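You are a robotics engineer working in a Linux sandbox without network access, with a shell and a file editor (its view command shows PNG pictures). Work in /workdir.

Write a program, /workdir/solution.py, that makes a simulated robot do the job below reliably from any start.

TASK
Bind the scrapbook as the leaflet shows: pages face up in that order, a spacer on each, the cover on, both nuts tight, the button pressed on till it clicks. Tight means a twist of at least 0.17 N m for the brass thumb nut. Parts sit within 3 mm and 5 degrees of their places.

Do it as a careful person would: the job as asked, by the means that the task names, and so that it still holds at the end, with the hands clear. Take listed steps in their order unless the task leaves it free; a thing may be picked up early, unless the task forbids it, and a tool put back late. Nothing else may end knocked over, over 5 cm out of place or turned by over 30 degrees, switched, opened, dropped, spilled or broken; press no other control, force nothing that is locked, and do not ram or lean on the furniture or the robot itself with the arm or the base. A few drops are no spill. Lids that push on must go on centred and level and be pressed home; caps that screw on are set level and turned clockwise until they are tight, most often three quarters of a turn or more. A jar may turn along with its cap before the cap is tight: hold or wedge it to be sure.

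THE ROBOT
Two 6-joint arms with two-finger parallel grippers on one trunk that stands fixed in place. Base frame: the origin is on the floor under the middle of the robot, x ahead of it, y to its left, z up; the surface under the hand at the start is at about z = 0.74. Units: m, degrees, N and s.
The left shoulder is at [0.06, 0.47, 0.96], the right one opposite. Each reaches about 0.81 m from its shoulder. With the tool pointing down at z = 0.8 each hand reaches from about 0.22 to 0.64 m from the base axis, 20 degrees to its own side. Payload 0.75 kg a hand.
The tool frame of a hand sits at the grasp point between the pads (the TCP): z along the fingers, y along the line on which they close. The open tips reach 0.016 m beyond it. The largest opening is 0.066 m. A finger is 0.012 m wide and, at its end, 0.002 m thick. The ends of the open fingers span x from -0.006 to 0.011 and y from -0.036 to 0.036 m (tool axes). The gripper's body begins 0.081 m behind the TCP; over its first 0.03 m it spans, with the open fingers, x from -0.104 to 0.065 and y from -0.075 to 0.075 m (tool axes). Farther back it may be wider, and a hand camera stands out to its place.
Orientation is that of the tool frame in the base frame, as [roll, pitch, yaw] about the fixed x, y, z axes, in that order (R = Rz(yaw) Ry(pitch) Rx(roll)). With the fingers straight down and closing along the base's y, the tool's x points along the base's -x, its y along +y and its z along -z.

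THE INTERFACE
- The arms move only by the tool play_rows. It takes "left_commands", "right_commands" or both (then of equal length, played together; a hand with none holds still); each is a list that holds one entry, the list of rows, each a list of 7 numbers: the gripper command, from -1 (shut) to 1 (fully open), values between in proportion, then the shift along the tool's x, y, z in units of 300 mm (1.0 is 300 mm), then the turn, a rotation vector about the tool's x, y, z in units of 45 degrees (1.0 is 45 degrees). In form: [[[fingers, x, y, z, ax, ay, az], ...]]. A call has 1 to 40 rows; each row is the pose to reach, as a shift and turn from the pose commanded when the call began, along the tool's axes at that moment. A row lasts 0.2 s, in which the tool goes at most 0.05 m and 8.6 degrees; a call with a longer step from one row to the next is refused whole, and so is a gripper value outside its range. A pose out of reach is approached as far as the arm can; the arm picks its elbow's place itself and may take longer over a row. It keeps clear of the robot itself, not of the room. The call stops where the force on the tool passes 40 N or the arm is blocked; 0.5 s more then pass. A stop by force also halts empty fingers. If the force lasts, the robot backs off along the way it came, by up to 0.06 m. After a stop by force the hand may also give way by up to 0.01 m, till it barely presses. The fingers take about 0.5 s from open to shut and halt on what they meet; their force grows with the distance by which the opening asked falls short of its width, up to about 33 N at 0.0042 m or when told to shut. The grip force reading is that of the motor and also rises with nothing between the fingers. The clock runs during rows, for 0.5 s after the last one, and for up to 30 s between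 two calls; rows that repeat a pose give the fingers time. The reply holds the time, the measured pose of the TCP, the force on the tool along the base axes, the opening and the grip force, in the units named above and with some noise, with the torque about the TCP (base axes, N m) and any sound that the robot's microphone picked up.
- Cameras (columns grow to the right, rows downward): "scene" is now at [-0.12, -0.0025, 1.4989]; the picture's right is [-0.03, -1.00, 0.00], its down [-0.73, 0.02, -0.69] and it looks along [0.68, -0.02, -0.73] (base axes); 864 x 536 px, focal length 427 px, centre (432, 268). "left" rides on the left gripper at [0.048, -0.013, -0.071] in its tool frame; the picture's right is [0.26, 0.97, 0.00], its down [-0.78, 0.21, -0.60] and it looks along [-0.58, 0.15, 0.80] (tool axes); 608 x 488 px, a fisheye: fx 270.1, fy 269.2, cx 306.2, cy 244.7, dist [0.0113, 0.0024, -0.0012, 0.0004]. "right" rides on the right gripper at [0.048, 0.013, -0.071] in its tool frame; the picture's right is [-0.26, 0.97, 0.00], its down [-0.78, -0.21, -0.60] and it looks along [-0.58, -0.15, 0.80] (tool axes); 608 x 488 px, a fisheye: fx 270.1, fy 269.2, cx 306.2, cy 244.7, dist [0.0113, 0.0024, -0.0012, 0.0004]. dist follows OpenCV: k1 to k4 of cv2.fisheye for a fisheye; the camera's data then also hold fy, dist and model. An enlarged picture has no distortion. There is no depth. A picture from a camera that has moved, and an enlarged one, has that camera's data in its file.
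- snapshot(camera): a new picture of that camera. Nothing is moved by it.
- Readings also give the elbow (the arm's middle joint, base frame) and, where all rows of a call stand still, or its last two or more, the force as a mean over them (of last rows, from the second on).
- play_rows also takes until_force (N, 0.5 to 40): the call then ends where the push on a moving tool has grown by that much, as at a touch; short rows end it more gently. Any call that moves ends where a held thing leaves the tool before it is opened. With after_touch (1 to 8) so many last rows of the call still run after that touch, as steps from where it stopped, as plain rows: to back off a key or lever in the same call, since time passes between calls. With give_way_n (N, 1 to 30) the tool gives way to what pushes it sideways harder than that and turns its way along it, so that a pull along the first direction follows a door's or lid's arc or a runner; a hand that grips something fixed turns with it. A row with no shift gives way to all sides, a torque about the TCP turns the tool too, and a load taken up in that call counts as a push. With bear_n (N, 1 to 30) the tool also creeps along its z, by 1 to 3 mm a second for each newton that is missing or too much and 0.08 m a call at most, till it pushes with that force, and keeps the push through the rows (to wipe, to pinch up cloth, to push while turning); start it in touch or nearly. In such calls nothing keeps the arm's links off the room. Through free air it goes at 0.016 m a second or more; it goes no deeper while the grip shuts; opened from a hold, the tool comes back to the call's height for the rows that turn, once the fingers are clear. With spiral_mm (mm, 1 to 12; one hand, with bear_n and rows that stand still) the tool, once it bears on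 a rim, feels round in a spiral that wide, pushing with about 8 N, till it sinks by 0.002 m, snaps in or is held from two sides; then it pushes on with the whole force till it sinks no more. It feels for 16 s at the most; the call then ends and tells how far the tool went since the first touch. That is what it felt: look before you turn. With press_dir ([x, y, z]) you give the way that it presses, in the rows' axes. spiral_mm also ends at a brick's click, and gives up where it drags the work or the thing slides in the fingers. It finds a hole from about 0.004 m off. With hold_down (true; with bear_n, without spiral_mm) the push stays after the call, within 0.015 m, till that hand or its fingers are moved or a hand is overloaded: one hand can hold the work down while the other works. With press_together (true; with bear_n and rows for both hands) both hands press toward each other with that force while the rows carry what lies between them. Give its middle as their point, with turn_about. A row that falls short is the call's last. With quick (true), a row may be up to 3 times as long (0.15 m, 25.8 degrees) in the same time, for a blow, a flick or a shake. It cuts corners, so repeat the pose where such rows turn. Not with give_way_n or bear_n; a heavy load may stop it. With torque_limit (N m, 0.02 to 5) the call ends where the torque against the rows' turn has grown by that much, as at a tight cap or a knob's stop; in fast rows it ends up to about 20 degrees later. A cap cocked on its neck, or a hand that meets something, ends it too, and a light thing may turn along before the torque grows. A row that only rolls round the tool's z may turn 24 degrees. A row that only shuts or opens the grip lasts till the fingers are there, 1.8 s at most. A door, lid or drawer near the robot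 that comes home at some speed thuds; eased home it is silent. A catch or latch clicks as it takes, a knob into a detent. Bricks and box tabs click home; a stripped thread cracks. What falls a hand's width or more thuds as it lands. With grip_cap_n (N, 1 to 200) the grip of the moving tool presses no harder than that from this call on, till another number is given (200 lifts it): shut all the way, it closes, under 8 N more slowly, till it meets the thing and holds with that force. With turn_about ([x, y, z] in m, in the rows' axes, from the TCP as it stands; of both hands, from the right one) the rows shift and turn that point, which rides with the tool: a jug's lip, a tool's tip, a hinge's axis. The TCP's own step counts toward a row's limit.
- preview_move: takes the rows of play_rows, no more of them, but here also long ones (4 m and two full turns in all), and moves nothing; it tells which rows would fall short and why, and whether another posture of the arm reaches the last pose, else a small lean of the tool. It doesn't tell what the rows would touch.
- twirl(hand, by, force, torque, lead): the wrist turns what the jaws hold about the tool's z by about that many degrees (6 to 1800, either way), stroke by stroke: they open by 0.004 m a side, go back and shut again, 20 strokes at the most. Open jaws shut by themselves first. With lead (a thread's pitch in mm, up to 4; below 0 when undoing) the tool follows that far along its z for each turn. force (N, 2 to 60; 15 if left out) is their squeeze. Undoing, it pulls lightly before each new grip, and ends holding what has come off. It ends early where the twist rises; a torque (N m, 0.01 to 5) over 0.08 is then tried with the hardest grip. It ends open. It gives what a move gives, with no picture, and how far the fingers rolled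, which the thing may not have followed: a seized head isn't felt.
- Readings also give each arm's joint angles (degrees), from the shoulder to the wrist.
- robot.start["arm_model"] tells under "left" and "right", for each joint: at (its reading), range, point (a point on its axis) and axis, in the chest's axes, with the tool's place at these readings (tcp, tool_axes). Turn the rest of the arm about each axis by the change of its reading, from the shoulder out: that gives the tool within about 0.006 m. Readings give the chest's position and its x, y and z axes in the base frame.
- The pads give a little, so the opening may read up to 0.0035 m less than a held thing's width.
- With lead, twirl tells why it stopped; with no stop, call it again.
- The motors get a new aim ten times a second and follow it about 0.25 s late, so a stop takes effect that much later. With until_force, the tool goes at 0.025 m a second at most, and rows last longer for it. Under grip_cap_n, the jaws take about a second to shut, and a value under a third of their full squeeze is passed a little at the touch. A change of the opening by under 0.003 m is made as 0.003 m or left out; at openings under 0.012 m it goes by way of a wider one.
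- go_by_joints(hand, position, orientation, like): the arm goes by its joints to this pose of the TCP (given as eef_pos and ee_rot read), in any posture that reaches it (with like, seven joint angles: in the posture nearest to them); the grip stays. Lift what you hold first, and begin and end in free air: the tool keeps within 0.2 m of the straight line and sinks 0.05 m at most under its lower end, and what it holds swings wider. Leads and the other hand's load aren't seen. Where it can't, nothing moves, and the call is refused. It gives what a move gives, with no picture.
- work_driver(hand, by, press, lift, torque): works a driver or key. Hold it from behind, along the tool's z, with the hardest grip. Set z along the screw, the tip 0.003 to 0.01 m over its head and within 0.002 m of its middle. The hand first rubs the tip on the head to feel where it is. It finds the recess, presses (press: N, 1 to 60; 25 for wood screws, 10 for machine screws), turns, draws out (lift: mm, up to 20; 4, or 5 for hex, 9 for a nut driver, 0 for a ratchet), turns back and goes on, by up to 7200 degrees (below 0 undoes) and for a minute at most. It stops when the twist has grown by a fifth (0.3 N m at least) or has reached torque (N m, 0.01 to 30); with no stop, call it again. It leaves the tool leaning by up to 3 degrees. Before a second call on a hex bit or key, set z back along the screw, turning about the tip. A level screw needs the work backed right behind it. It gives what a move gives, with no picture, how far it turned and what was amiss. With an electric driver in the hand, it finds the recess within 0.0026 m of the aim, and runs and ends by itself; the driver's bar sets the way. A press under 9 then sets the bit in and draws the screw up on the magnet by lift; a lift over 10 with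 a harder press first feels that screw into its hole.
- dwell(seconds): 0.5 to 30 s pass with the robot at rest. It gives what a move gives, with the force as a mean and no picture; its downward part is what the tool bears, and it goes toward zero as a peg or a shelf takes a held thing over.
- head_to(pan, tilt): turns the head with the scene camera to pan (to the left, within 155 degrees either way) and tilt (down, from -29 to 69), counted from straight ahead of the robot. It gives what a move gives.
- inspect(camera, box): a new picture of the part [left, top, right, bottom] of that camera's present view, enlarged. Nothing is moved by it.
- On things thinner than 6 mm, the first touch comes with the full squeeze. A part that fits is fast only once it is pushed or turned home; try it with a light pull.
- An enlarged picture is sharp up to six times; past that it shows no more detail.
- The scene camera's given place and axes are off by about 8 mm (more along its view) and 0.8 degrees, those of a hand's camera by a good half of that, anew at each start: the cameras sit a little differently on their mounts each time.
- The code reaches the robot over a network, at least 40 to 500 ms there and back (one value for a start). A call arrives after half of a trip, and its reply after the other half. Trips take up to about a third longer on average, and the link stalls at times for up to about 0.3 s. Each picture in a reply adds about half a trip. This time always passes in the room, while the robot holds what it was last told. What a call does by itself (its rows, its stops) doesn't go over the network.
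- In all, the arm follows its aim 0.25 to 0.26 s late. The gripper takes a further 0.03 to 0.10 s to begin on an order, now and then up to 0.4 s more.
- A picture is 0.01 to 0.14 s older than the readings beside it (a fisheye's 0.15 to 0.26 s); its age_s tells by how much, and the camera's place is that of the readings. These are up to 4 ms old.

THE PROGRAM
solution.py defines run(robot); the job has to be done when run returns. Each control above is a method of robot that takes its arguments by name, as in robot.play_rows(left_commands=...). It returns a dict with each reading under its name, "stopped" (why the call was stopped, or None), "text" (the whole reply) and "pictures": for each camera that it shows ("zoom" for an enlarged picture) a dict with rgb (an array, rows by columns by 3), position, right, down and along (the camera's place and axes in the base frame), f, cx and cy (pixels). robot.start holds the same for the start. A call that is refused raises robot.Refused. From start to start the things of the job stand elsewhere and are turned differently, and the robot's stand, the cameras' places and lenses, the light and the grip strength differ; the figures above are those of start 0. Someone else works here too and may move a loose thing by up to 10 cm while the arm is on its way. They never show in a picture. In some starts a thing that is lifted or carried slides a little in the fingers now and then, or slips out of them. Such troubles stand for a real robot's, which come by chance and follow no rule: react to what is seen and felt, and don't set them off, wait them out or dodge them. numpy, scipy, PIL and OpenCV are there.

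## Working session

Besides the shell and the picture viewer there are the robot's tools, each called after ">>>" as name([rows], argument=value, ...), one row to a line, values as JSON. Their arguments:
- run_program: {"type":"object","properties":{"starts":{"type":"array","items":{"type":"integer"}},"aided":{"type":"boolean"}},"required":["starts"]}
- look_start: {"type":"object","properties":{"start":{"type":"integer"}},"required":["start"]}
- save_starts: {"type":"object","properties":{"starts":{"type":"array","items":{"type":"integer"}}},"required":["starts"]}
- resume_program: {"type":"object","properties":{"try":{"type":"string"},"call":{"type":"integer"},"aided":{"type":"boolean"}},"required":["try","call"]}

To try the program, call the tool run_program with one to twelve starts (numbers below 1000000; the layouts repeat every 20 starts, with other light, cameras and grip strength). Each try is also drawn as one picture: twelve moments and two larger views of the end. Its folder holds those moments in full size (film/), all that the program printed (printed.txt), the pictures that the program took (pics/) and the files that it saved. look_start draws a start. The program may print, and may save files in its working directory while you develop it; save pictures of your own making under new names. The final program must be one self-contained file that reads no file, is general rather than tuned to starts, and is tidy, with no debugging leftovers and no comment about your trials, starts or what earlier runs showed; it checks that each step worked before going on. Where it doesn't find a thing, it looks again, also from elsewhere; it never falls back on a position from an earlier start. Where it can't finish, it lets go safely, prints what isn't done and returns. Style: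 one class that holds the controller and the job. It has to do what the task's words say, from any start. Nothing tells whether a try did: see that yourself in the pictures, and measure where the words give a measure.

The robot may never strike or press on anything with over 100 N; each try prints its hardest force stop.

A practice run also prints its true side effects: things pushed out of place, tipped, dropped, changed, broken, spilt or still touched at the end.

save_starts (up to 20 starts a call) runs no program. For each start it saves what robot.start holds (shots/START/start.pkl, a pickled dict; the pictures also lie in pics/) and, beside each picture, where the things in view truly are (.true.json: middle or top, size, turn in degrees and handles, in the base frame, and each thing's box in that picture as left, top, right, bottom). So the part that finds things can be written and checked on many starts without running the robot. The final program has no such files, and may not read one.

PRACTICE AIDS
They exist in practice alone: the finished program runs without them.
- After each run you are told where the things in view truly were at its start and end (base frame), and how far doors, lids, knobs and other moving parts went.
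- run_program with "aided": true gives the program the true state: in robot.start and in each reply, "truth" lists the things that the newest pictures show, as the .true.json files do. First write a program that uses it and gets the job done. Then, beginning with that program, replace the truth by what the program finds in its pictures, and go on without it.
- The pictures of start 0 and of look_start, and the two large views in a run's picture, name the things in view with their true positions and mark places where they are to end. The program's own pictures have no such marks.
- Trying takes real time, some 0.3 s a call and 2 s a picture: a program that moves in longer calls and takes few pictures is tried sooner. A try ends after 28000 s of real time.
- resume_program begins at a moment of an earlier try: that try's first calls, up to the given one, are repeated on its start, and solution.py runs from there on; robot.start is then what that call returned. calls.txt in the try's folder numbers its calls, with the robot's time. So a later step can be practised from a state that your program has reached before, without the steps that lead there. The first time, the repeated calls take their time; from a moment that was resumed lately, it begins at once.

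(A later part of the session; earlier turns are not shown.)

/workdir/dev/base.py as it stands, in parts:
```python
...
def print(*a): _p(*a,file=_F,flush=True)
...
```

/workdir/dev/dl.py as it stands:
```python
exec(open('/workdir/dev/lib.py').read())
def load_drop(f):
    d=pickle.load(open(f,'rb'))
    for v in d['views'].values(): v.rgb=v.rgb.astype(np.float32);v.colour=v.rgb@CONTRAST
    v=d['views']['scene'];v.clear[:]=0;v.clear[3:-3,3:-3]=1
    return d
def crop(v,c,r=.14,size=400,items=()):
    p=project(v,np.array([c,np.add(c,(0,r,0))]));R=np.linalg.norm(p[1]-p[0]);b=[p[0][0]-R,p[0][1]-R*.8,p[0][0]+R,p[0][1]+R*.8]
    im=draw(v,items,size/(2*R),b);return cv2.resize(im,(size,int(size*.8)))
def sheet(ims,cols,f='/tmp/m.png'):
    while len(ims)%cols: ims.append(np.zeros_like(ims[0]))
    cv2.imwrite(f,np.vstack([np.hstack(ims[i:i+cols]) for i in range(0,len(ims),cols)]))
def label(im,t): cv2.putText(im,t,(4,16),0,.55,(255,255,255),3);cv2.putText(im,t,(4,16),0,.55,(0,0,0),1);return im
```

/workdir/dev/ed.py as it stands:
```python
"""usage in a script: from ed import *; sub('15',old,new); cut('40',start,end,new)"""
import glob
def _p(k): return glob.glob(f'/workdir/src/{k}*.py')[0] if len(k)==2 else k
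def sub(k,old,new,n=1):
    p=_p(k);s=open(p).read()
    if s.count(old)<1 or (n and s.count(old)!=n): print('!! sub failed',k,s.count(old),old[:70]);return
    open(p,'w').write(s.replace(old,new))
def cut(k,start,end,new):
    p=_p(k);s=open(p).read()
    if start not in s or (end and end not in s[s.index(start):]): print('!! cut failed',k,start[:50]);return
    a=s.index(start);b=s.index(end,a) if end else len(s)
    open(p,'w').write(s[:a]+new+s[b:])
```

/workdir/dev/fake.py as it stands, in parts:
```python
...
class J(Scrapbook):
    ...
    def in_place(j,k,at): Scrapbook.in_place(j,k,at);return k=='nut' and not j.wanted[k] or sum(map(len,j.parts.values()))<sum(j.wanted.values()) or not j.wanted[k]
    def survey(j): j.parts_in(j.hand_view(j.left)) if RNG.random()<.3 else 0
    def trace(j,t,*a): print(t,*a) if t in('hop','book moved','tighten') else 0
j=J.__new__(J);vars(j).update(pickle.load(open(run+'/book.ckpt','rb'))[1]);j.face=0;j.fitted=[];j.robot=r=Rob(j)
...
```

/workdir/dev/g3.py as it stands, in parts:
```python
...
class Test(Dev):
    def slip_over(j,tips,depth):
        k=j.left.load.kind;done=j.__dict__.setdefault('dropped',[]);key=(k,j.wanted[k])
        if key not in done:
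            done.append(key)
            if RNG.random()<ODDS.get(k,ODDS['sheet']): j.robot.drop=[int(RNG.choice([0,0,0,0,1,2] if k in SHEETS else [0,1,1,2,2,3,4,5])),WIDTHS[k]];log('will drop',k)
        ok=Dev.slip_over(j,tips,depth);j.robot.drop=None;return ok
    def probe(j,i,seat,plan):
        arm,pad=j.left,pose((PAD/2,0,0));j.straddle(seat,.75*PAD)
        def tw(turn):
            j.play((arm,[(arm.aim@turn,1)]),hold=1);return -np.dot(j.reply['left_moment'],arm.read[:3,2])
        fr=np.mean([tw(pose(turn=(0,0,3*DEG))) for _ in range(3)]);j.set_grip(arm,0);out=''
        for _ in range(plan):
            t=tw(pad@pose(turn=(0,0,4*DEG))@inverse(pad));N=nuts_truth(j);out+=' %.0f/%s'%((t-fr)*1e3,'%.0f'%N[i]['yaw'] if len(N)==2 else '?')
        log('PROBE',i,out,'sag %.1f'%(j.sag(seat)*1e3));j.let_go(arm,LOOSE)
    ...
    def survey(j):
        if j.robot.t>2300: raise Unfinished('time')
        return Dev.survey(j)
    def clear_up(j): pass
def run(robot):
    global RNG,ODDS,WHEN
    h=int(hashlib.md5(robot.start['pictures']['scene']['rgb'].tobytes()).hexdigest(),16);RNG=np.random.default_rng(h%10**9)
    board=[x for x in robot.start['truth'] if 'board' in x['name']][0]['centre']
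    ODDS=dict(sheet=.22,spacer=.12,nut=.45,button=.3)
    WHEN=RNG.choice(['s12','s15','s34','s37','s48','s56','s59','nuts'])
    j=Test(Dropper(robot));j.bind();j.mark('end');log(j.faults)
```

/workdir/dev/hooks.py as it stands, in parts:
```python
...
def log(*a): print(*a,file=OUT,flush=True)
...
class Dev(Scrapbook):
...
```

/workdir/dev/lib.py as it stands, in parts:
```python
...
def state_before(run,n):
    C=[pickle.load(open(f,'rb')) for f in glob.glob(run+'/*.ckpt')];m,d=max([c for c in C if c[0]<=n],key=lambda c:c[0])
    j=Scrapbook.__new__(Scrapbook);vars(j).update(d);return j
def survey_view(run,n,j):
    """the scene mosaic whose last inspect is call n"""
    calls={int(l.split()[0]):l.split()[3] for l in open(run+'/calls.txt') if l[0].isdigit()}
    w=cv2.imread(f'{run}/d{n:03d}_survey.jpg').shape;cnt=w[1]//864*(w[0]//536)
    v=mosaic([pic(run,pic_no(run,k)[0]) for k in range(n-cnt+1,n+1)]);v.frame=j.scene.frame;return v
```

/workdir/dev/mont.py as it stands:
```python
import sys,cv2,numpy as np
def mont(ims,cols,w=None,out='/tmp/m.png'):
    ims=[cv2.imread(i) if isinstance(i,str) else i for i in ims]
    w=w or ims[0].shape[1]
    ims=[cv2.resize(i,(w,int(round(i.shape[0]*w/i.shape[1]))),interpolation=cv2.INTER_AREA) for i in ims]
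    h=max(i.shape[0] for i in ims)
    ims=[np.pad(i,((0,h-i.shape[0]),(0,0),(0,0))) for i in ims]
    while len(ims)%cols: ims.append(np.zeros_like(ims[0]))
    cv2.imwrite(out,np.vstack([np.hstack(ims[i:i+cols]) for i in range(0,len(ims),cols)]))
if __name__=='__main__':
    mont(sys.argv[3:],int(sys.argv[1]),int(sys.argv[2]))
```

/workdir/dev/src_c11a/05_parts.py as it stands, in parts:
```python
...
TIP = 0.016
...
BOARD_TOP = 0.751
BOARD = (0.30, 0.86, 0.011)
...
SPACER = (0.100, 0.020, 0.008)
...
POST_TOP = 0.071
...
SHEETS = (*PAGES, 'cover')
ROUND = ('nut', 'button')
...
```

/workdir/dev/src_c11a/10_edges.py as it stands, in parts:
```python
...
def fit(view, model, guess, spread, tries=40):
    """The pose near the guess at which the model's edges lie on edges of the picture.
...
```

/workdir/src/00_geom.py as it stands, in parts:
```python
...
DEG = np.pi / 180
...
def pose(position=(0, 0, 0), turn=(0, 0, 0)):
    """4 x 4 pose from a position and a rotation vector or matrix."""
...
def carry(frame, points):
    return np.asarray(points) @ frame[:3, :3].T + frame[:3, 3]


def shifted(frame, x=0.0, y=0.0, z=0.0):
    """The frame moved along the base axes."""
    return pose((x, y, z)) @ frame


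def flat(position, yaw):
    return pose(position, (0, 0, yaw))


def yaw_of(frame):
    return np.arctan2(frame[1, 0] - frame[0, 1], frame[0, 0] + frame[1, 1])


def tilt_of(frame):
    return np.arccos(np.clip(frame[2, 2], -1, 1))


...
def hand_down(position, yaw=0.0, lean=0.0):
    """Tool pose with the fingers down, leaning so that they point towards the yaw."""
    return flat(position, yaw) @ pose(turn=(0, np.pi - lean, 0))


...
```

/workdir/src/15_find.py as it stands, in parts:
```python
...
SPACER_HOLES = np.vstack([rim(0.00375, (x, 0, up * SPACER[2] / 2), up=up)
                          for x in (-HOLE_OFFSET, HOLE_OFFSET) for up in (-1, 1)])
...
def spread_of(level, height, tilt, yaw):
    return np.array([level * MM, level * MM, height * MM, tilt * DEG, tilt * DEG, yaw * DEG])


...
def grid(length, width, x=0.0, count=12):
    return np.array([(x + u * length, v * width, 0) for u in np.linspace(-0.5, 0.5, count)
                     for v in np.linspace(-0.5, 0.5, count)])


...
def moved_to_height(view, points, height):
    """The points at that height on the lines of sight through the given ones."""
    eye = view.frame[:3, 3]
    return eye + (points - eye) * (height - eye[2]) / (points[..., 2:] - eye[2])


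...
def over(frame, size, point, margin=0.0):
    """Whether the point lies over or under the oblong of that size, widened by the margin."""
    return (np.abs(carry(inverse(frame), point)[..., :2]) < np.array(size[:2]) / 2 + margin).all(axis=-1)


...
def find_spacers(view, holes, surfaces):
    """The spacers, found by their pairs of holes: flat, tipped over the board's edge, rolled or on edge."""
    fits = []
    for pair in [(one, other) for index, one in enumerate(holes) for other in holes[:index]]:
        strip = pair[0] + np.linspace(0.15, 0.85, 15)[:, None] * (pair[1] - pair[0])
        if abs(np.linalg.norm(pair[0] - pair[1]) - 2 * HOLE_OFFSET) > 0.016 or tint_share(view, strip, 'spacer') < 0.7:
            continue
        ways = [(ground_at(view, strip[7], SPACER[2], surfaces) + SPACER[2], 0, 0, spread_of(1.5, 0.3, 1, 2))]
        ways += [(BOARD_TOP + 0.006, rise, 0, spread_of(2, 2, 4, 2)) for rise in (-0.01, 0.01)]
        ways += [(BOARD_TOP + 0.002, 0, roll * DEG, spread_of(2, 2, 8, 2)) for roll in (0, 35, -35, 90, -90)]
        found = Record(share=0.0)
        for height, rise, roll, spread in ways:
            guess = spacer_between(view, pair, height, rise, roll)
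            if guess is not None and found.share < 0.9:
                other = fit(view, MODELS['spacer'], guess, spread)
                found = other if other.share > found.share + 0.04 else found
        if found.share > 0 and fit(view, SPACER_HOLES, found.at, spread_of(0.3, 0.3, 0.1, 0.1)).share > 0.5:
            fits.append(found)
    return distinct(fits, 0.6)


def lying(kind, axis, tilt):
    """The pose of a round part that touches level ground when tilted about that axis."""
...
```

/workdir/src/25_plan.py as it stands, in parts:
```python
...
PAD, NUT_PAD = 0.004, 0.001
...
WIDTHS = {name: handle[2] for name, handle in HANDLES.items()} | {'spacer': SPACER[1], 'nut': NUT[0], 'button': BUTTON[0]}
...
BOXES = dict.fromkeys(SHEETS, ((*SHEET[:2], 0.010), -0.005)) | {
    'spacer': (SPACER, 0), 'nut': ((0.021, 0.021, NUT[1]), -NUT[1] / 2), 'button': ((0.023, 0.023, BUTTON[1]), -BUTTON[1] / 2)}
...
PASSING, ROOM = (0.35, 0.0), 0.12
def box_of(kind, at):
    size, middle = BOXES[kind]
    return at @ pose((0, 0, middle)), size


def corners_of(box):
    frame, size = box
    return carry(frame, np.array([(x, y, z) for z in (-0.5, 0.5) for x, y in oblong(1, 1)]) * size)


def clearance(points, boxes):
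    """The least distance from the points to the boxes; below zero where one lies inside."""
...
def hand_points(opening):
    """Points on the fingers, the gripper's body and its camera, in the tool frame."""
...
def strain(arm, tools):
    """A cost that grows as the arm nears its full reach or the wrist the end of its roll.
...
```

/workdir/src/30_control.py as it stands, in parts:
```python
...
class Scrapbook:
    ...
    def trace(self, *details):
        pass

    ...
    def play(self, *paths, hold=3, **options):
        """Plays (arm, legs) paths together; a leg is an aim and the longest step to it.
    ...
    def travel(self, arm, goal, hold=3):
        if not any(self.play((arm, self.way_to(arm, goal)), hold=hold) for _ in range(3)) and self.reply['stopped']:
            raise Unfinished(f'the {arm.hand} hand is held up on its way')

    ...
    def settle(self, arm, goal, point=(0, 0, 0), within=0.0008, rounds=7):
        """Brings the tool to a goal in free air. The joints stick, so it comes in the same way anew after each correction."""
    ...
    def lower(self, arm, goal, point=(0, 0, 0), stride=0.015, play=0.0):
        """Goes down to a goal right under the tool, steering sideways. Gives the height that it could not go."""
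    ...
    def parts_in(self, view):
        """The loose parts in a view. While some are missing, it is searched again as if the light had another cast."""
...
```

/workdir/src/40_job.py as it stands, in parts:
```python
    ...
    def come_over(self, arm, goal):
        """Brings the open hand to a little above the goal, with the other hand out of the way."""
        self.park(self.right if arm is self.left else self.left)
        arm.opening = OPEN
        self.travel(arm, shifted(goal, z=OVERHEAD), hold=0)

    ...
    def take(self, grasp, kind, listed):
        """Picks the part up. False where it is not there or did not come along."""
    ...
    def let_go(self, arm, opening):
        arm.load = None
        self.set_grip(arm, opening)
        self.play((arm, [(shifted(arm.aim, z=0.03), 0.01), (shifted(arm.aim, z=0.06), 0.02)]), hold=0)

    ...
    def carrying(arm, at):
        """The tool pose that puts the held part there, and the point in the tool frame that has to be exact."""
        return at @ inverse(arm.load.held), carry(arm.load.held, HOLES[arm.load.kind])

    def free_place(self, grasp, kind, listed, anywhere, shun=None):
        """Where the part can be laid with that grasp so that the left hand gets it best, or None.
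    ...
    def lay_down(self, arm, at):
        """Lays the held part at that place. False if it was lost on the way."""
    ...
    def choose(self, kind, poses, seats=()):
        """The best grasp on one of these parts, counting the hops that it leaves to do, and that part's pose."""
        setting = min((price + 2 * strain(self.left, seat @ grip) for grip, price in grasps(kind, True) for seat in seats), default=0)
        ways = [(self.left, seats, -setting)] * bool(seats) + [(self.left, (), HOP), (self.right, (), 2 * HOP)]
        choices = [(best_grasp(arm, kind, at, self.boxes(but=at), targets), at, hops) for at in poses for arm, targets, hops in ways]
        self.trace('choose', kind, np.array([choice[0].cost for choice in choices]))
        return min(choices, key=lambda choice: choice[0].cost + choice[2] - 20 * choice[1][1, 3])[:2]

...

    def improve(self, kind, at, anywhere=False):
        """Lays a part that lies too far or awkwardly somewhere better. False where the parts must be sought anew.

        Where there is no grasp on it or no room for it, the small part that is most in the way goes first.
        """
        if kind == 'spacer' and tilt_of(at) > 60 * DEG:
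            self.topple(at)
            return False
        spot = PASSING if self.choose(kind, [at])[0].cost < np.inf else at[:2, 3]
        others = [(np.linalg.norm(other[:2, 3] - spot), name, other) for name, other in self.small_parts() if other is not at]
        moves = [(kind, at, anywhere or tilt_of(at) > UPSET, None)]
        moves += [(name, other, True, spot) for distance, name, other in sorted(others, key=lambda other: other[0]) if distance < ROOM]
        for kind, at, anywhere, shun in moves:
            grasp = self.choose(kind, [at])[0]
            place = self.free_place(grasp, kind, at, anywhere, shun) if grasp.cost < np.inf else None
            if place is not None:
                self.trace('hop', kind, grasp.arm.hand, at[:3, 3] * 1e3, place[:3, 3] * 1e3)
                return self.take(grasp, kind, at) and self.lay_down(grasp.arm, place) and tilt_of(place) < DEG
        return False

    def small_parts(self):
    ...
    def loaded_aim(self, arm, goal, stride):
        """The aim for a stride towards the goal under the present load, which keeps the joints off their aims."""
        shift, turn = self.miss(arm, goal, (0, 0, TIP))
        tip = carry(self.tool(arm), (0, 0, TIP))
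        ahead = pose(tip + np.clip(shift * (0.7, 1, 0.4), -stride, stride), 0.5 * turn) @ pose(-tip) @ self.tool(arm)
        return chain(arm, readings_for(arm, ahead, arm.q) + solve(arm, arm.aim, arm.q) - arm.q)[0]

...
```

```bash
cd /workdir; PYTHONPATH=dev python3 - <<'E'
from ed import *
sub('40','''    def improve(self, kind, at, anywhere=False):''','''    def pushes(self, kind, at):
        """Ways to push a small part, a spacer along its length, to where it can be taken: cost, arm and tool poses."""
        size, boxes, ways = BOXES[kind][0], self.boxes(but=at), []
        for turn, distance in product(range(0, 360, 180 if kind == 'spacer' else 45), (0.03, 0.06, 0.09, 0.12)):
            ahead = flat(box_of(kind, at)[0][:3, 3], np.arctan2(at[1, 0], at[0, 0]) + turn * DEG)
            body = carry(ahead, grid(*size[:2], distance))
            if over(self.board, BOARD, body).all() and clearance(body, boxes[3:]) > -0.002:
                cost = self.choose(kind, [shifted(at, *distance * ahead[:3, 0])])[0].cost + 30 * distance
                for arm, side in product(self.arms.values(), (-1, 1)):
                    path = np.array([ahead @ hand_down((x - size[0] / 2, 0, 0), side * np.pi / 2) @ pose((-PAD, 0, -TIP))
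                                     for x in np.arange(-0.008, distance, 0.0125)])
                    room = clearance(np.vstack([carry(tool, hand_points(0)) for tool in path]), boxes)
                    ways += [(cost + strain(arm, path).max() - 100 * min(room, 0.005), arm, path)] * bool(room > -0.001)
        return [way for way in ways if way[0] < np.inf]

    def nudge(self, arm, path):
        """Goes down with the shut fingers to the first of these tool poses, and on through the others."""
        self.come_over(arm, path[0])
        arm.opening = 0
        self.settle(arm, shifted(path[0], z=0.035))
        if self.lower(arm, path[0]) < 0.003:
            for goal in (*path[1:], path[-1]):
                self.play((arm, [(self.loaded_aim(arm, goal, 0.02), 0.005)]), hold=0)
                self.trace('nudge', arm, goal)
        self.let_go(arm, 0)

    def improve(self, kind, at, anywhere=False):''')
sub('40','''        Where there is no grasp on it or no room for it, the small part that is most in the way goes first.
''','''        Where there is no grasp on it or no room for it, the small part that is most in the way goes first.
        One that is hemmed in by other things is pushed free.
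''')
sub('40','''        spot = PASSING if self.choose(kind, [at])[0].cost < np.inf else at[:2, 3]
''','''        hemmed_in = self.choose(kind, [at])[0].cost == np.inf
        spot = at[:2, 3] if hemmed_in else PASSING
''')
sub('40','''        for kind, at, anywhere, shun in moves:
            grasp = self.choose(kind, [at])[0]
            place = self.free_place(grasp, kind, at, anywhere, shun) if grasp.cost < np.inf else None
            if place is not None:
                self.trace('hop', kind, grasp.arm.hand, at[:3, 3] * 1e3, place[:3, 3] * 1e3)
                return self.take(grasp, kind, at) and self.lay_down(grasp.arm, place) and tilt_of(place) < DEG
        return False
''','''        for name, part, *terms in moves:
            grasp = self.choose(name, [part])[0]
            place = self.free_place(grasp, name, part, *terms) if grasp.cost < np.inf else None
            if place is not None:
                self.trace('hop', name, grasp.arm.hand, part[:3, 3] * 1e3, place[:3, 3] * 1e3)
                return self.take(grasp, name, part) and self.lay_down(grasp.arm, place) and tilt_of(place) < DEG
        pushes = self.pushes(kind, at) if hemmed_in and kind not in SHEETS else []
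        if pushes:
            self.nudge(*min(pushes, key=lambda push: push[0])[1:])
        return False
''')
E
python3 - <<'E'
exec(open('/workdir/dev/lib.py').read())
for run,n in [('039_start129',643),('039_start131',149),('039_start126',493)]:
    run='runs/'+run;j=state_before(run,n);j.risers=[flat((*a[:2,3],.01),yaw_of(a)) for a in j.risers];v=survey_view(run,n,j)
    j.parts=j.parts_in(v);at=min(j.parts['spacer'],key=lambda a:np.linalg.norm(a[:3,3]-j.book[:3,3]));print(run,at[:3,3]*1e3,tilt_of(at)/DEG,j.book[:3,3]*1e3)
    g=j.choose('spacer',[at])[0];print(' grasp',g.cost,g.arm.hand,getattr(g,'grip',np.eye(4))[:3,3]*1e3)
    t=time.time();P=j.pushes('spacer',at);print(' %.1fs'%(time.time()-t))
    for c,a,p in sorted(P,key=lambda p:p[0])[:5]: print('  ',round(c,1),a.hand,p[0][:3,3]*1e3,p[-1][:3,3]*1e3,yaw_of(p[0]@pose(turn=(0,np.pi,0)))/DEG)
E
```

```text
runs/039_start129 [439.87 131.02 755.04] 8.537736462515939e-07 [513.35 139.34 754.04]
 grasp inf left [0. 0. 0.]
 1.2s
   3.2 left [449.15 188.41 771.04] [441.17 101.28 771.04] -5.2349566871951065
   4.3 left [449.15 188.41 771.04] [443.45 126.17 771.04] -5.2349566871951065
   5.2 left [449.15 188.41 771.04] [437.74  63.93 771.04] -5.2349566871951065
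   6.4 left [438.57  72.89 771.04] [446.55 160.03 771.04] -5.234956687195107
   6.5 left [438.57  72.89 771.04] [449.97 197.37 771.04] -5.234956687195107
runs/039_start131 [522.54 246.24 748.74] 15.147460063005248 [508.59 159.06 753.88]
 grasp inf left [0. 0. 0.]
 0.3s
runs/039_start126 [487.64 278.1  755.01] 8.537736462515939e-07 [484.49 157.86 753.78]
 grasp 4.3852149820313215 left [-4.   0.  13.5]
 0.3s
   2.3 left [545.54 272.84 771.01] [483.05 274.2  771.01] -91.24359289900077
   2.6 left [545.54 272.84 771.01] [458.06 274.74 771.01] -91.24359289900077
   2.8 left [545.54 272.84 771.01] [508.05 273.65 771.01] -91.24359289900077
   2.9 left [545.71 280.84 771.01] [483.23 282.2  771.01] 88.75640710099924
   3.2 left [545.71 280.84 771.01] [458.23 282.74 771.01] 88.75640710099924
```

```bash
cd /workdir; PYTHONPATH=dev python3 - <<'E'
from ed import *
sub('15','''        if found.share > 0 and fit(view, SPACER_HOLES, found.at, spread_of(0.3, 0.3, 0.1, 0.1)).share > 0.5:
            fits.append(found)
''','''        if found.share > 0 and fit(view, SPACER_HOLES, found.at, spread_of(0.3, 0.3, 0.1, 0.1)).share > 0.5:
            middle, corners = found.at[:3, 3], corners_of((found.at, SPACER))
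            sunk = max(0, BOARD_TOP - corners[:, 2].min()) * over(*surfaces[0], corners).all()
            found.at = shifted(found.at, *moved_to_height(view, middle, middle[2] + sunk * (sunk > 0.002)) - middle)
            fits.append(found)
''')
E
python3 - <<'E'
exec(open('/workdir/dev/lib.py').read())
for run,n in [('039_start131',149)]:
    run='runs/'+run;j=state_before(run,n);j.risers=[flat((*a[:2,3],.01),yaw_of(a)) for a in j.risers];v=survey_view(run,n,j)
    j.parts=j.parts_in(v);at=min(j.parts['spacer'],key=lambda a:np.linalg.norm(a[:3,3]-j.book[:3,3]));print(run,at[:3,3]*1e3,tilt_of(at)/DEG,j.book[:3,3]*1e3)
    g=j.choose('spacer',[at])[0];print(' grasp',g.cost,g.arm.hand,getattr(g,'grip',np.eye(4))[:3,3]*1e3)
    t=time.time();P=j.pushes('spacer',at);print(' %.1fs'%(time.time()-t))
    for c,a,p in sorted(P,key=lambda p:p[0])[:5]: print('  ',round(c,1),a.hand,p[0][:3,3]*1e3,p[-1][:3,3]*1e3,yaw_of(p[0]@pose(turn=(0,np.pi,0)))/DEG)
    size,boxes=SPACER,j.boxes(but=at)
    for turn,distance in product((0,180),(.03,.06,.09,.12)):
        ahead = flat(at[:3, 3], np.arctan2(at[1, 0], at[0, 0]) + turn * DEG);body = carry(ahead, grid(*size[:2], distance))
        print(turn,distance,over(j.board, BOARD, body).all(),clearance(body, boxes[3:]),j.choose('spacer', [shifted(at, *distance * ahead[:3, 0])])[0].cost)
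E
```

```text
runs/039_start131 [514.24 243.07 758.5 ] 15.147460063005248 [508.59 159.06 753.88]
 grasp inf left [0. 0. 0.]
 0.4s
   3.7 left [572.21 238.62 774.5 ] [509.71 239.1  774.5 ] -90.44142850186475
   4.5 left [572.27 246.62 774.5 ] [509.77 247.1  774.5 ] 89.55857149813527
   4.9 left [572.21 238.62 774.5 ] [534.71 238.91 774.5 ] -90.44142850186475
   5.2 left [456.21 239.52 774.5 ] [493.71 239.23 774.5 ] -90.44142850186475
   5.5 left [572.21 238.62 774.5 ] [484.71 239.3  774.5 ] -90.44142850186475
0 0.03 True 0.0028281378628521175 3.1129649942411426
0 0.06 True 0.0017266279650597766 0.9377466094921879
0 0.09 True -0.0015537877411265135 1.8510328673719032
0 0.12 True -0.0015328197018512155 4.881030960404271
180 0.03 True 0.0029104300581998532 4.471570063364568
180 0.06 False 0.0030801577111046474 2.422256216889941
180 0.09 False 0.0032498853640094555 0.9964184781609111
180 0.12 False 0.011620951609883814 1.0332450232570043
```

```bash
cd /workdir; python3 - <<'E'
s=open('dev/g3.py').read()
a=s.index("            if RNG.random()<ODDS");b=s.index("        ok=Dev.slip_over")
s=s[:a]+'''            if (k=='spacer' and j.wanted[k]==WHICH) or (k in ROUND and RNG.random()<.4):
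                g=RNG.uniform(.012,.02)+.002*(k in ROUND);u=RNG.uniform(-1,1)*(.015 if k=='spacer' else .04)
                x,y,yaw=[(-.07-g,u,0),(-.07-g,u,0),(u,-.05-g,90),(u,-.05-g,-90),(.07+g,u,0)][RNG.integers(5 if j.stack>.03 else 4)]
                at=j.book@pose((x,y,POST_TOP+.017 if x<-.03 else j.stack+.028));at[:3,:3]=tips[:3,:3]
                opts=[at@flat((0,0,0),w*DEG) for w in ((90,-90) if yaw else (0,))];at=min(opts,key=lambda a:strain(j.left,j.carrying(j.left,a)[0]))
                if strain(j.left,j.carrying(j.left,at)[0])<9:
                    j.travel(j.left,j.carrying(j.left,shifted(at,z=.03))[0]);j.settle(j.left,*j.carrying(j.left,at),within=.002)
                    j.robot.drop=[0,WIDTHS[k]];log('will drop',k,x,y);j.play((j.left,[]),hold=3);j.play((j.left,[(shifted(j.left.aim,z=.04),.02)]))
            elif k in SHEETS and RNG.random()<.12: j.robot.drop=[0,WIDTHS[k]];log('will drop',k)
'''+s[b:]
a=s.index("    def probe(");b=s.index("    def survey(")
s=s[:a]+s[b:]
s=s.replace("global RNG,ODDS,WHEN","global RNG,WHICH").replace("    ODDS=dict(sheet=.22,spacer=.12,nut=.45,button=.3)\n","").replace("WHEN=RNG.choice(['s12','s15','s34','s37','s48','s56','s59','nuts'])","WHICH=RNG.integers(1,5)")
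s=s.replace("    def clear_up(j): pass\n","").replace("j.robot.t>2300","j.robot.t>2300 and sum(j.wanted.values())")
open('dev/g4.py','w').write(s)
E
cat dev/g4.py | sed -n 14,45p; cat dev/fake.py | head -60; (time python3 dev/v12.py 0 1 3 9 17 5) 2>&1 | tail -20 | cut -c1-250
```

```text
class Test(Dev):
    def slip_over(j,tips,depth):
        k=j.left.load.kind;done=j.__dict__.setdefault('dropped',[]);key=(k,j.wanted[k])
        if key not in done:
            done.append(key)
            if (k=='spacer' and j.wanted[k]==WHICH) or (k in ROUND and RNG.random()<.4):
                g=RNG.uniform(.012,.02)+.002*(k in ROUND);u=RNG.uniform(-1,1)*(.015 if k=='spacer' else .04)
                x,y,yaw=[(-.07-g,u,0),(-.07-g,u,0),(u,-.05-g,90),(u,-.05-g,-90),(.07+g,u,0)][RNG.integers(5 if j.stack>.03 else 4)]
                at=j.book@pose((x,y,POST_TOP+.017 if x<-.03 else j.stack+.028));at[:3,:3]=tips[:3,:3]
                opts=[at@flat((0,0,0),w*DEG) for w in ((90,-90) if yaw else (0,))];at=min(opts,key=lambda a:strain(j.left,j.carrying(j.left,a)[0]))
                if strain(j.left,j.carrying(j.left,at)[0])<9:
                    j.travel(j.left,j.carrying(j.left,shifted(at,z=.03))[0]);j.settle(j.left,*j.carrying(j.left,at),within=.002)
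                    j.robot.drop=[0,WIDTHS[k]];log('will drop',k,x,y);j.play((j.left,[]),hold=3);j.play((j.left,[(shifted(j.left.aim,z=.04),.02)]))
            elif k in SHEETS and RNG.random()<.12: j.robot.drop=[0,WIDTHS[k]];log('will drop',k)
        ok=Dev.slip_over(j,tips,depth);j.robot.drop=None;return ok
    def survey(j):
        if j.robot.t>2300 and sum(j.wanted.values()): raise Unfinished('time')
        return Dev.survey(j)
def run(robot):
    global RNG,WHICH
    h=int(hashlib.md5(robot.start['pictures']['scene']['rgb'].tobytes()).hexdigest(),16);RNG=np.random.default_rng(h%10**9)
    board=[x for x in robot.start['truth'] if 'board' in x['name']][0]['centre']
    WHICH=RNG.integers(1,5)
    j=Test(Dropper(robot));j.bind();j.mark('end');log(j.faults)
"""runs the job's code on a kinematic dummy, to catch plain errors: fake.py [mishap odds]"""
exec(open('/workdir/dev/lib.py').read())
import os
run='runs/038_start112';RNG=np.random.default_rng(int(sys.argv[2]) if len(sys.argv)>2 else 0);ODD=float(sys.argv[1]) if sys.argv[1:] else 0
L=pic(run,pic_no(run,pickle.load(open(run+'/s15.ckpt','rb'))[0])[0],'left')
class Rob:
    Refused=KeyError
    def __init__(s,j): s.j=j;s.n=0;s.width=.02;s.turns=0
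    def reply(s,stop=None):
        r={'stopped':stop,'text':'','left_moment':[0,0,RNG.choice([.1,.25,.35])],'heard':'click' if RNG.random()<.2 else ''}
        for h,a in s.j.arms.items():
            T=s.T[h];q=solve(a,T,a.q);full=np.zeros(7);full[JOINTS]=np.degrees(q)
            r|={h+'_eef_pos':T[:3,3],h+'_ee_rot':Rotation.from_matrix(T[:3,:3]).as_euler('xyz',degrees=True),h+'_joint angles':full,h+'_finger_gap':max(s.g[h],s.width),h+'_wrist_force':[0,0,0]}
        return r
    def play_rows(s,torque_limit=None,**kw):
        s.n+=1
        for h in HANDS:
            if h+'_commands' in kw:
                R=np.array(kw[h+'_commands'][0]);assert len(R)<=40 and np.abs(R[:,0]).max()<=1,R
                s.T[h]=s.T[h]@step(R[-1,1:]*ROW);s.g[h]=(R[-1,0]+1)/2*OPEN
        return s.reply('torque' if torque_limit and RNG.random()<.3 else None)
    def snapshot(s,camera): return {'pictures':{camera:L}}
class J(Scrapbook):
    def sight(j,v,k,at): Scrapbook.sight(j,v,k,at);return at
    def take(j,g,k,at): j.robot.width=WIDTHS[k]-.001;return Scrapbook.take(j,g,k,at)
    def check_load(j,a):
        h=a.load.held;Scrapbook.check_load(j,a);a.load.held=h
        if RNG.random()<ODD: print('lost',a.load.kind);j.parts[a.load.kind].append(a.load.source);a.load=None;return False
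        return True
    def in_place(j,k,at): Scrapbook.in_place(j,k,at);return k=='nut' and not j.wanted[k] or sum(map(len,j.parts.values()))<sum(j.wanted.values()) or not j.wanted[k]
    def survey(j): j.parts_in(j.hand_view(j.left)) if RNG.random()<.3 else 0
    def trace(j,t,*a): print(t,*a) if t in('hop','book moved','tighten') else 0
j=J.__new__(J);vars(j).update(pickle.load(open(run+'/book.ckpt','rb'))[1]);j.face=0;j.fitted=[];j.robot=r=Rob(j)
for a in j.arms.values(): a.lag[:]=0;a.aim=a.read
r.T={h:a.read for h,a in j.arms.items()};r.g={h:OPEN for h in HANDS};j.note(r.reply())
print(j.measure_book());j.assemble();print(j.faults,j.wanted,r.n)
0 r:sp0 x+30 topple SURVEY r:sp0 x-30 y+120 GR1 SP0 RE1 SP0 BL2 SP1 l:bu0 r:ye2 YE1 SP3 PI2 r:sp0 SP0 r:co0 CO1 NU0 NU0 BU0 | 6s
1 r:sp0 l:sp2 x-45 y+170 GR1 SP0 RE1 SP0 BL2 SP3 r:ye2 YE1 r:sp0 SP0 PI3 r:sp0 SP0 r:co0 CO1 NU0 NU0 BU1 | 5s
3 r:sp0 r:sp1 x-45 y+120 GR1 SP0 RE1 SP1 BL2 SP3 r:ye2 YE2 r:sp0 SP0 PI3 r:sp0 SP0 r:co0 CO2 NU0 NU0 BU0 | 5s
9 x-45 y+220 GR1 SP0 RE1 SP3 BL2 r:sp0 SP0 r:ye2 YE1 r:sp0 SP0 PI3 r:sp0 SP0 r:co0 CO1 NU0 NU0 BU0 | 3s
17 l:sp1 x-45 y+120 GR1 SP0 RE1 SP0 BL2 SP3 r:ye2 YE1 r:sp0 SP0 PI3 r:sp0 SP0 r:co0 CO1 NU0 NU0 BU0 | 5s
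5 r:sp0 l:sp1 x+30 l:sp0 x-30 y+120 GR1 SP0 RE1 SP0 BL2 SP0 r:ye2 YE2 SP0 PI2 r:sp0 SP0 r:co0 CO1 NU0 NU0 BU0 | 19s

real	0m43.127s
user	0m43.223s
sys	0m0.072s
```

```bash
cd /workdir; (for g in "2 4 6" "7 8 10" "11 12 13" "14 15" "16 18 19"; do python3 dev/v12.py $g & done; python3 dev/fake.py 0.05 1 | tail -2 & wait) 2>&1 | cut -c1-200; python3 dev/v22.py 2>&1 | tail -8 | cut -c1-200
```

```text
7 r:sp0 x-45 y+170 GR1 SP0 RE1 SP1 BL2 SP1 r:ye2 YE1 r:sp0 SP0 PI3 r:sp0 SP0 r:co0 CO1 NU0 NU0 BU0 | 3s
11 r:sp0 y+120 GR1 SP0 RE1 SP1 BL2 SP3 r:ye2 YE1 r:sp0 SP0 PI2 r:sp0 SP0 r:co0 CO1 NU0 NU0 BU0 | 3s
2 x-45 y+170 GR1 SP0 RE1 SP3 BL2 r:sp0 SP0 r:ye2 YE1 r:sp0 SP0 PI3 r:sp1 SP0 r:co0 CO1 NU0 NU0 BU0 | 3s
14 r:sp0 x-45 y+170 GR1 SP0 RE1 SP0 BL2 SP5 r:ye2 YE1 r:sp0 SP0 PI3 r:sp0 SP0 r:co0 CO2 NU0 NU0 BU0 | 3s
16 r:sp0 x-45 y+170 GR1 SP0 RE1 SP1 BL2 SP5 r:ye2 l:ye1 YE1 r:sp0 SP0 PI3 r:sp0 SP0 r:co0 CO1 NU0 NU0 BU0 | 4s
12 y+120 GR1 SP1 RE1 SP1 BL2 SP3 r:ye2 YE1 r:sp0 SP0 PI2 r:sp0 SP0 r:co0 CO1 NU0 NU0 BU0 | 2s
4 r:sp0 x-45 y+170 GR1 SP0 RE1 SP0 BL2 SP0 r:ye2 YE1 SP7 PI3 r:sp0 SP0 r:co0 CO1 NU0 NU0 BU0 | 3s
8 r:sp0 y+120 GR1 SP0 RE1 SP1 BL2 SP3 r:ye2 YE1 r:sp0 SP0 PI2 r:sp0 SP0 r:co0 CO1 NU0 NU0 BU0 | 3s
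15 x+30 r:sp0 x-30 y+120 GR1 SP0 RE1 SP1 BL2 SP3 r:ye2 YE2 SP4 PI2 r:sp0 SP0 r:co0 CO1 NU0 NU0 BU0 | 3s
10 r:sp0 x-45 y+170 GR1 SP0 RE1 SP3 BL2 r:sp0 SP0 r:ye2 YE1 r:sp0 SP0 PI3 r:sp0 SP0 r:co0 CO1 NU0 NU0 BU0 | 3s
13 r:sp0 r:sp0 x-45 y+170 GR1 SP0 RE1 SP0 BL2 SP6 r:ye2 YE2 r:sp0 SP0 PI3 r:sp0 SP0 r:co0 CO1 NU0 NU0 BU0 | 4s
18 l:sp0 y+120 GR1 SP1 RE1 SP3 BL2 r:sp0 SP0 r:ye2 YE1 r:sp0 SP0 PI2 r:sp0 SP0 r:co0 CO1 NU0 NU0 BU0 | 6s
6 l:sp2 y+120 GR1 SP2 RE1 SP0 BL2 r:sp0 SP0 r:ye2 YE1 r:sp0 SP0 PI2 r:sp0 SP0 r:co0 CO1 NU0 NU0 BU0 | 5s
19 y+120 GR1 SP0 RE1 SP3 BL2 r:sp0 SP0 r:ye2 YE1 r:sp0 SP0 PI2 r:sp0 SP0 r:co0 CO1 NU0 NU0 BU0 | 3s
tighten 349.9052681738834 [   0.   -249.93    0.    -99.97   -0.     -0.    -99.97 -249.93  -99.97    0.   -249.93] sag -3.5061573711606675
['the nuts do not stay tight'] {'green': 0, 'red': 0, 'blue': 0, 'yellow': 0, 'pink': 0, 'cover': 0, 'spacer': 0, 'nut': 0, 'button': 0} 2238
.034_start75  4.5s | spacer [-3  2  5] 26/34 y0
034_start77  5.1s | spacer [ 1  0 -3] 25/19 y0
..............036_start85  4.5s | spacer [-3  0  5] 25/36 y0
.....036_start95  3.3s | spacer [-1  0  2] 28/34 y0
.036_start97  7.2s | spacer [ 2  0 -3] 26/19 y0
..............039_start121  4.1s | spacer [ 5 -5 -7] 0/0 y0
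...039_start125  4.0s | spacer [-1  0  1] 27/36 y0
......54
```

```bash
cd /workdir; ls; wc -l src/*.py; cat dev/g4.py; cat dev/mk.py
```

```text
dev
lay.py
m.py
pics
runs
shots
solution.py
src
start0
   158 src/00_geom.py
    52 src/05_parts.py
   189 src/10_edges.py
   362 src/15_find.py
    18 src/17_leaflet.py
    63 src/20_calib.py
   158 src/25_plan.py
   277 src/30_control.py
   455 src/40_job.py
   181 src/45_finish.py
     4 src/50_run.py
  1917 total
import hashlib
def nuts_truth(j): return sorted([x for x in j.robot.truth if 'nut' in x['name'] and x['centre'][2]>.8],key=lambda x:x['centre'][0])
class Dropper(Wrap):
    drop=None
    def play_rows(s,**kw):
        if s.drop and 'left_commands' in kw:
            s.drop[0]-=1
            if s.drop[0]<0:
                w=s.drop[1];s.drop=None;rows=kw['left_commands'][0];top=max(1,min(len(rows)-2,30));row=int(RNG.integers(top//3 if top>10 else 0,top))
                while len(rows)<row+8: rows.append(list(rows[-1]))
                for r in rows[row:row+4]: r[0]=2*min(w+.008,OPEN)/OPEN-1
                log('DROP',s.n+1,'row',row,'of',len(rows))
        return Wrap.__getattr__(s,'play_rows')(**kw)
class Test(Dev):
    def slip_over(j,tips,depth):
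        k=j.left.load.kind;done=j.__dict__.setdefault('dropped',[]);key=(k,j.wanted[k])
        if key not in done:
            done.append(key)
            if (k=='spacer' and j.wanted[k]==WHICH) or (k in ROUND and RNG.random()<.4):
                g=RNG.uniform(.012,.02)+.002*(k in ROUND);u=RNG.uniform(-1,1)*(.015 if k=='spacer' else .04)
                x,y,yaw=[(-.07-g,u,0),(-.07-g,u,0),(u,-.05-g,90),(u,-.05-g,-90),(.07+g,u,0)][RNG.integers(5 if j.stack>.03 else 4)]
                at=j.book@pose((x,y,POST_TOP+.017 if x<-.03 else j.stack+.028));at[:3,:3]=tips[:3,:3]
                opts=[at@flat((0,0,0),w*DEG) for w in ((90,-90) if yaw else (0,))];at=min(opts,key=lambda a:strain(j.left,j.carrying(j.left,a)[0]))
                if strain(j.left,j.carrying(j.left,at)[0])<9:
                    j.travel(j.left,j.carrying(j.left,shifted(at,z=.03))[0]);j.settle(j.left,*j.carrying(j.left,at),within=.002)
                    j.robot.drop=[0,WIDTHS[k]];log('will drop',k,x,y);j.play((j.left,[]),hold=3);j.play((j.left,[(shifted(j.left.aim,z=.04),.02)]))
            elif k in SHEETS and RNG.random()<.12: j.robot.drop=[0,WIDTHS[k]];log('will drop',k)
        ok=Dev.slip_over(j,tips,depth);j.robot.drop=None;return ok
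    def survey(j):
        if j.robot.t>2300 and sum(j.wanted.values()): raise Unfinished('time')
        return Dev.survey(j)
def run(robot):
    global RNG,WHICH
    h=int(hashlib.md5(robot.start['pictures']['scene']['rgb'].tobytes()).hexdigest(),16);RNG=np.random.default_rng(h%10**9)
    board=[x for x in robot.start['truth'] if 'board' in x['name']][0]['centre']
    WHICH=RNG.integers(1,5)
    j=Test(Dropper(robot));j.bind();j.mark('end');log(j.faults)
import sys,glob,pickle,zlib,base64
from types import SimpleNamespace
s=''.join(open(f).read() for f in sorted(glob.glob('/workdir/src/*.py')))
if len(sys.argv)>1:
    s+=open('/workdir/dev/hooks.py').read()
    st=None
    if len(sys.argv)>2:
        n,d=pickle.load(open(sys.argv[2],'rb'))
        if d.get('scene') is not None: d['scene'].rgb=d['scene'].colour=d['scene'].clear=None
        st=base64.b64encode(zlib.compress(pickle.dumps((n,d)))).decode();print('resume at call',n)
    s+='STATE=%r\n'%st+open(sys.argv[1]).read()
open('/workdir/solution.py','w').write(s);compile(s,'s','exec')
```

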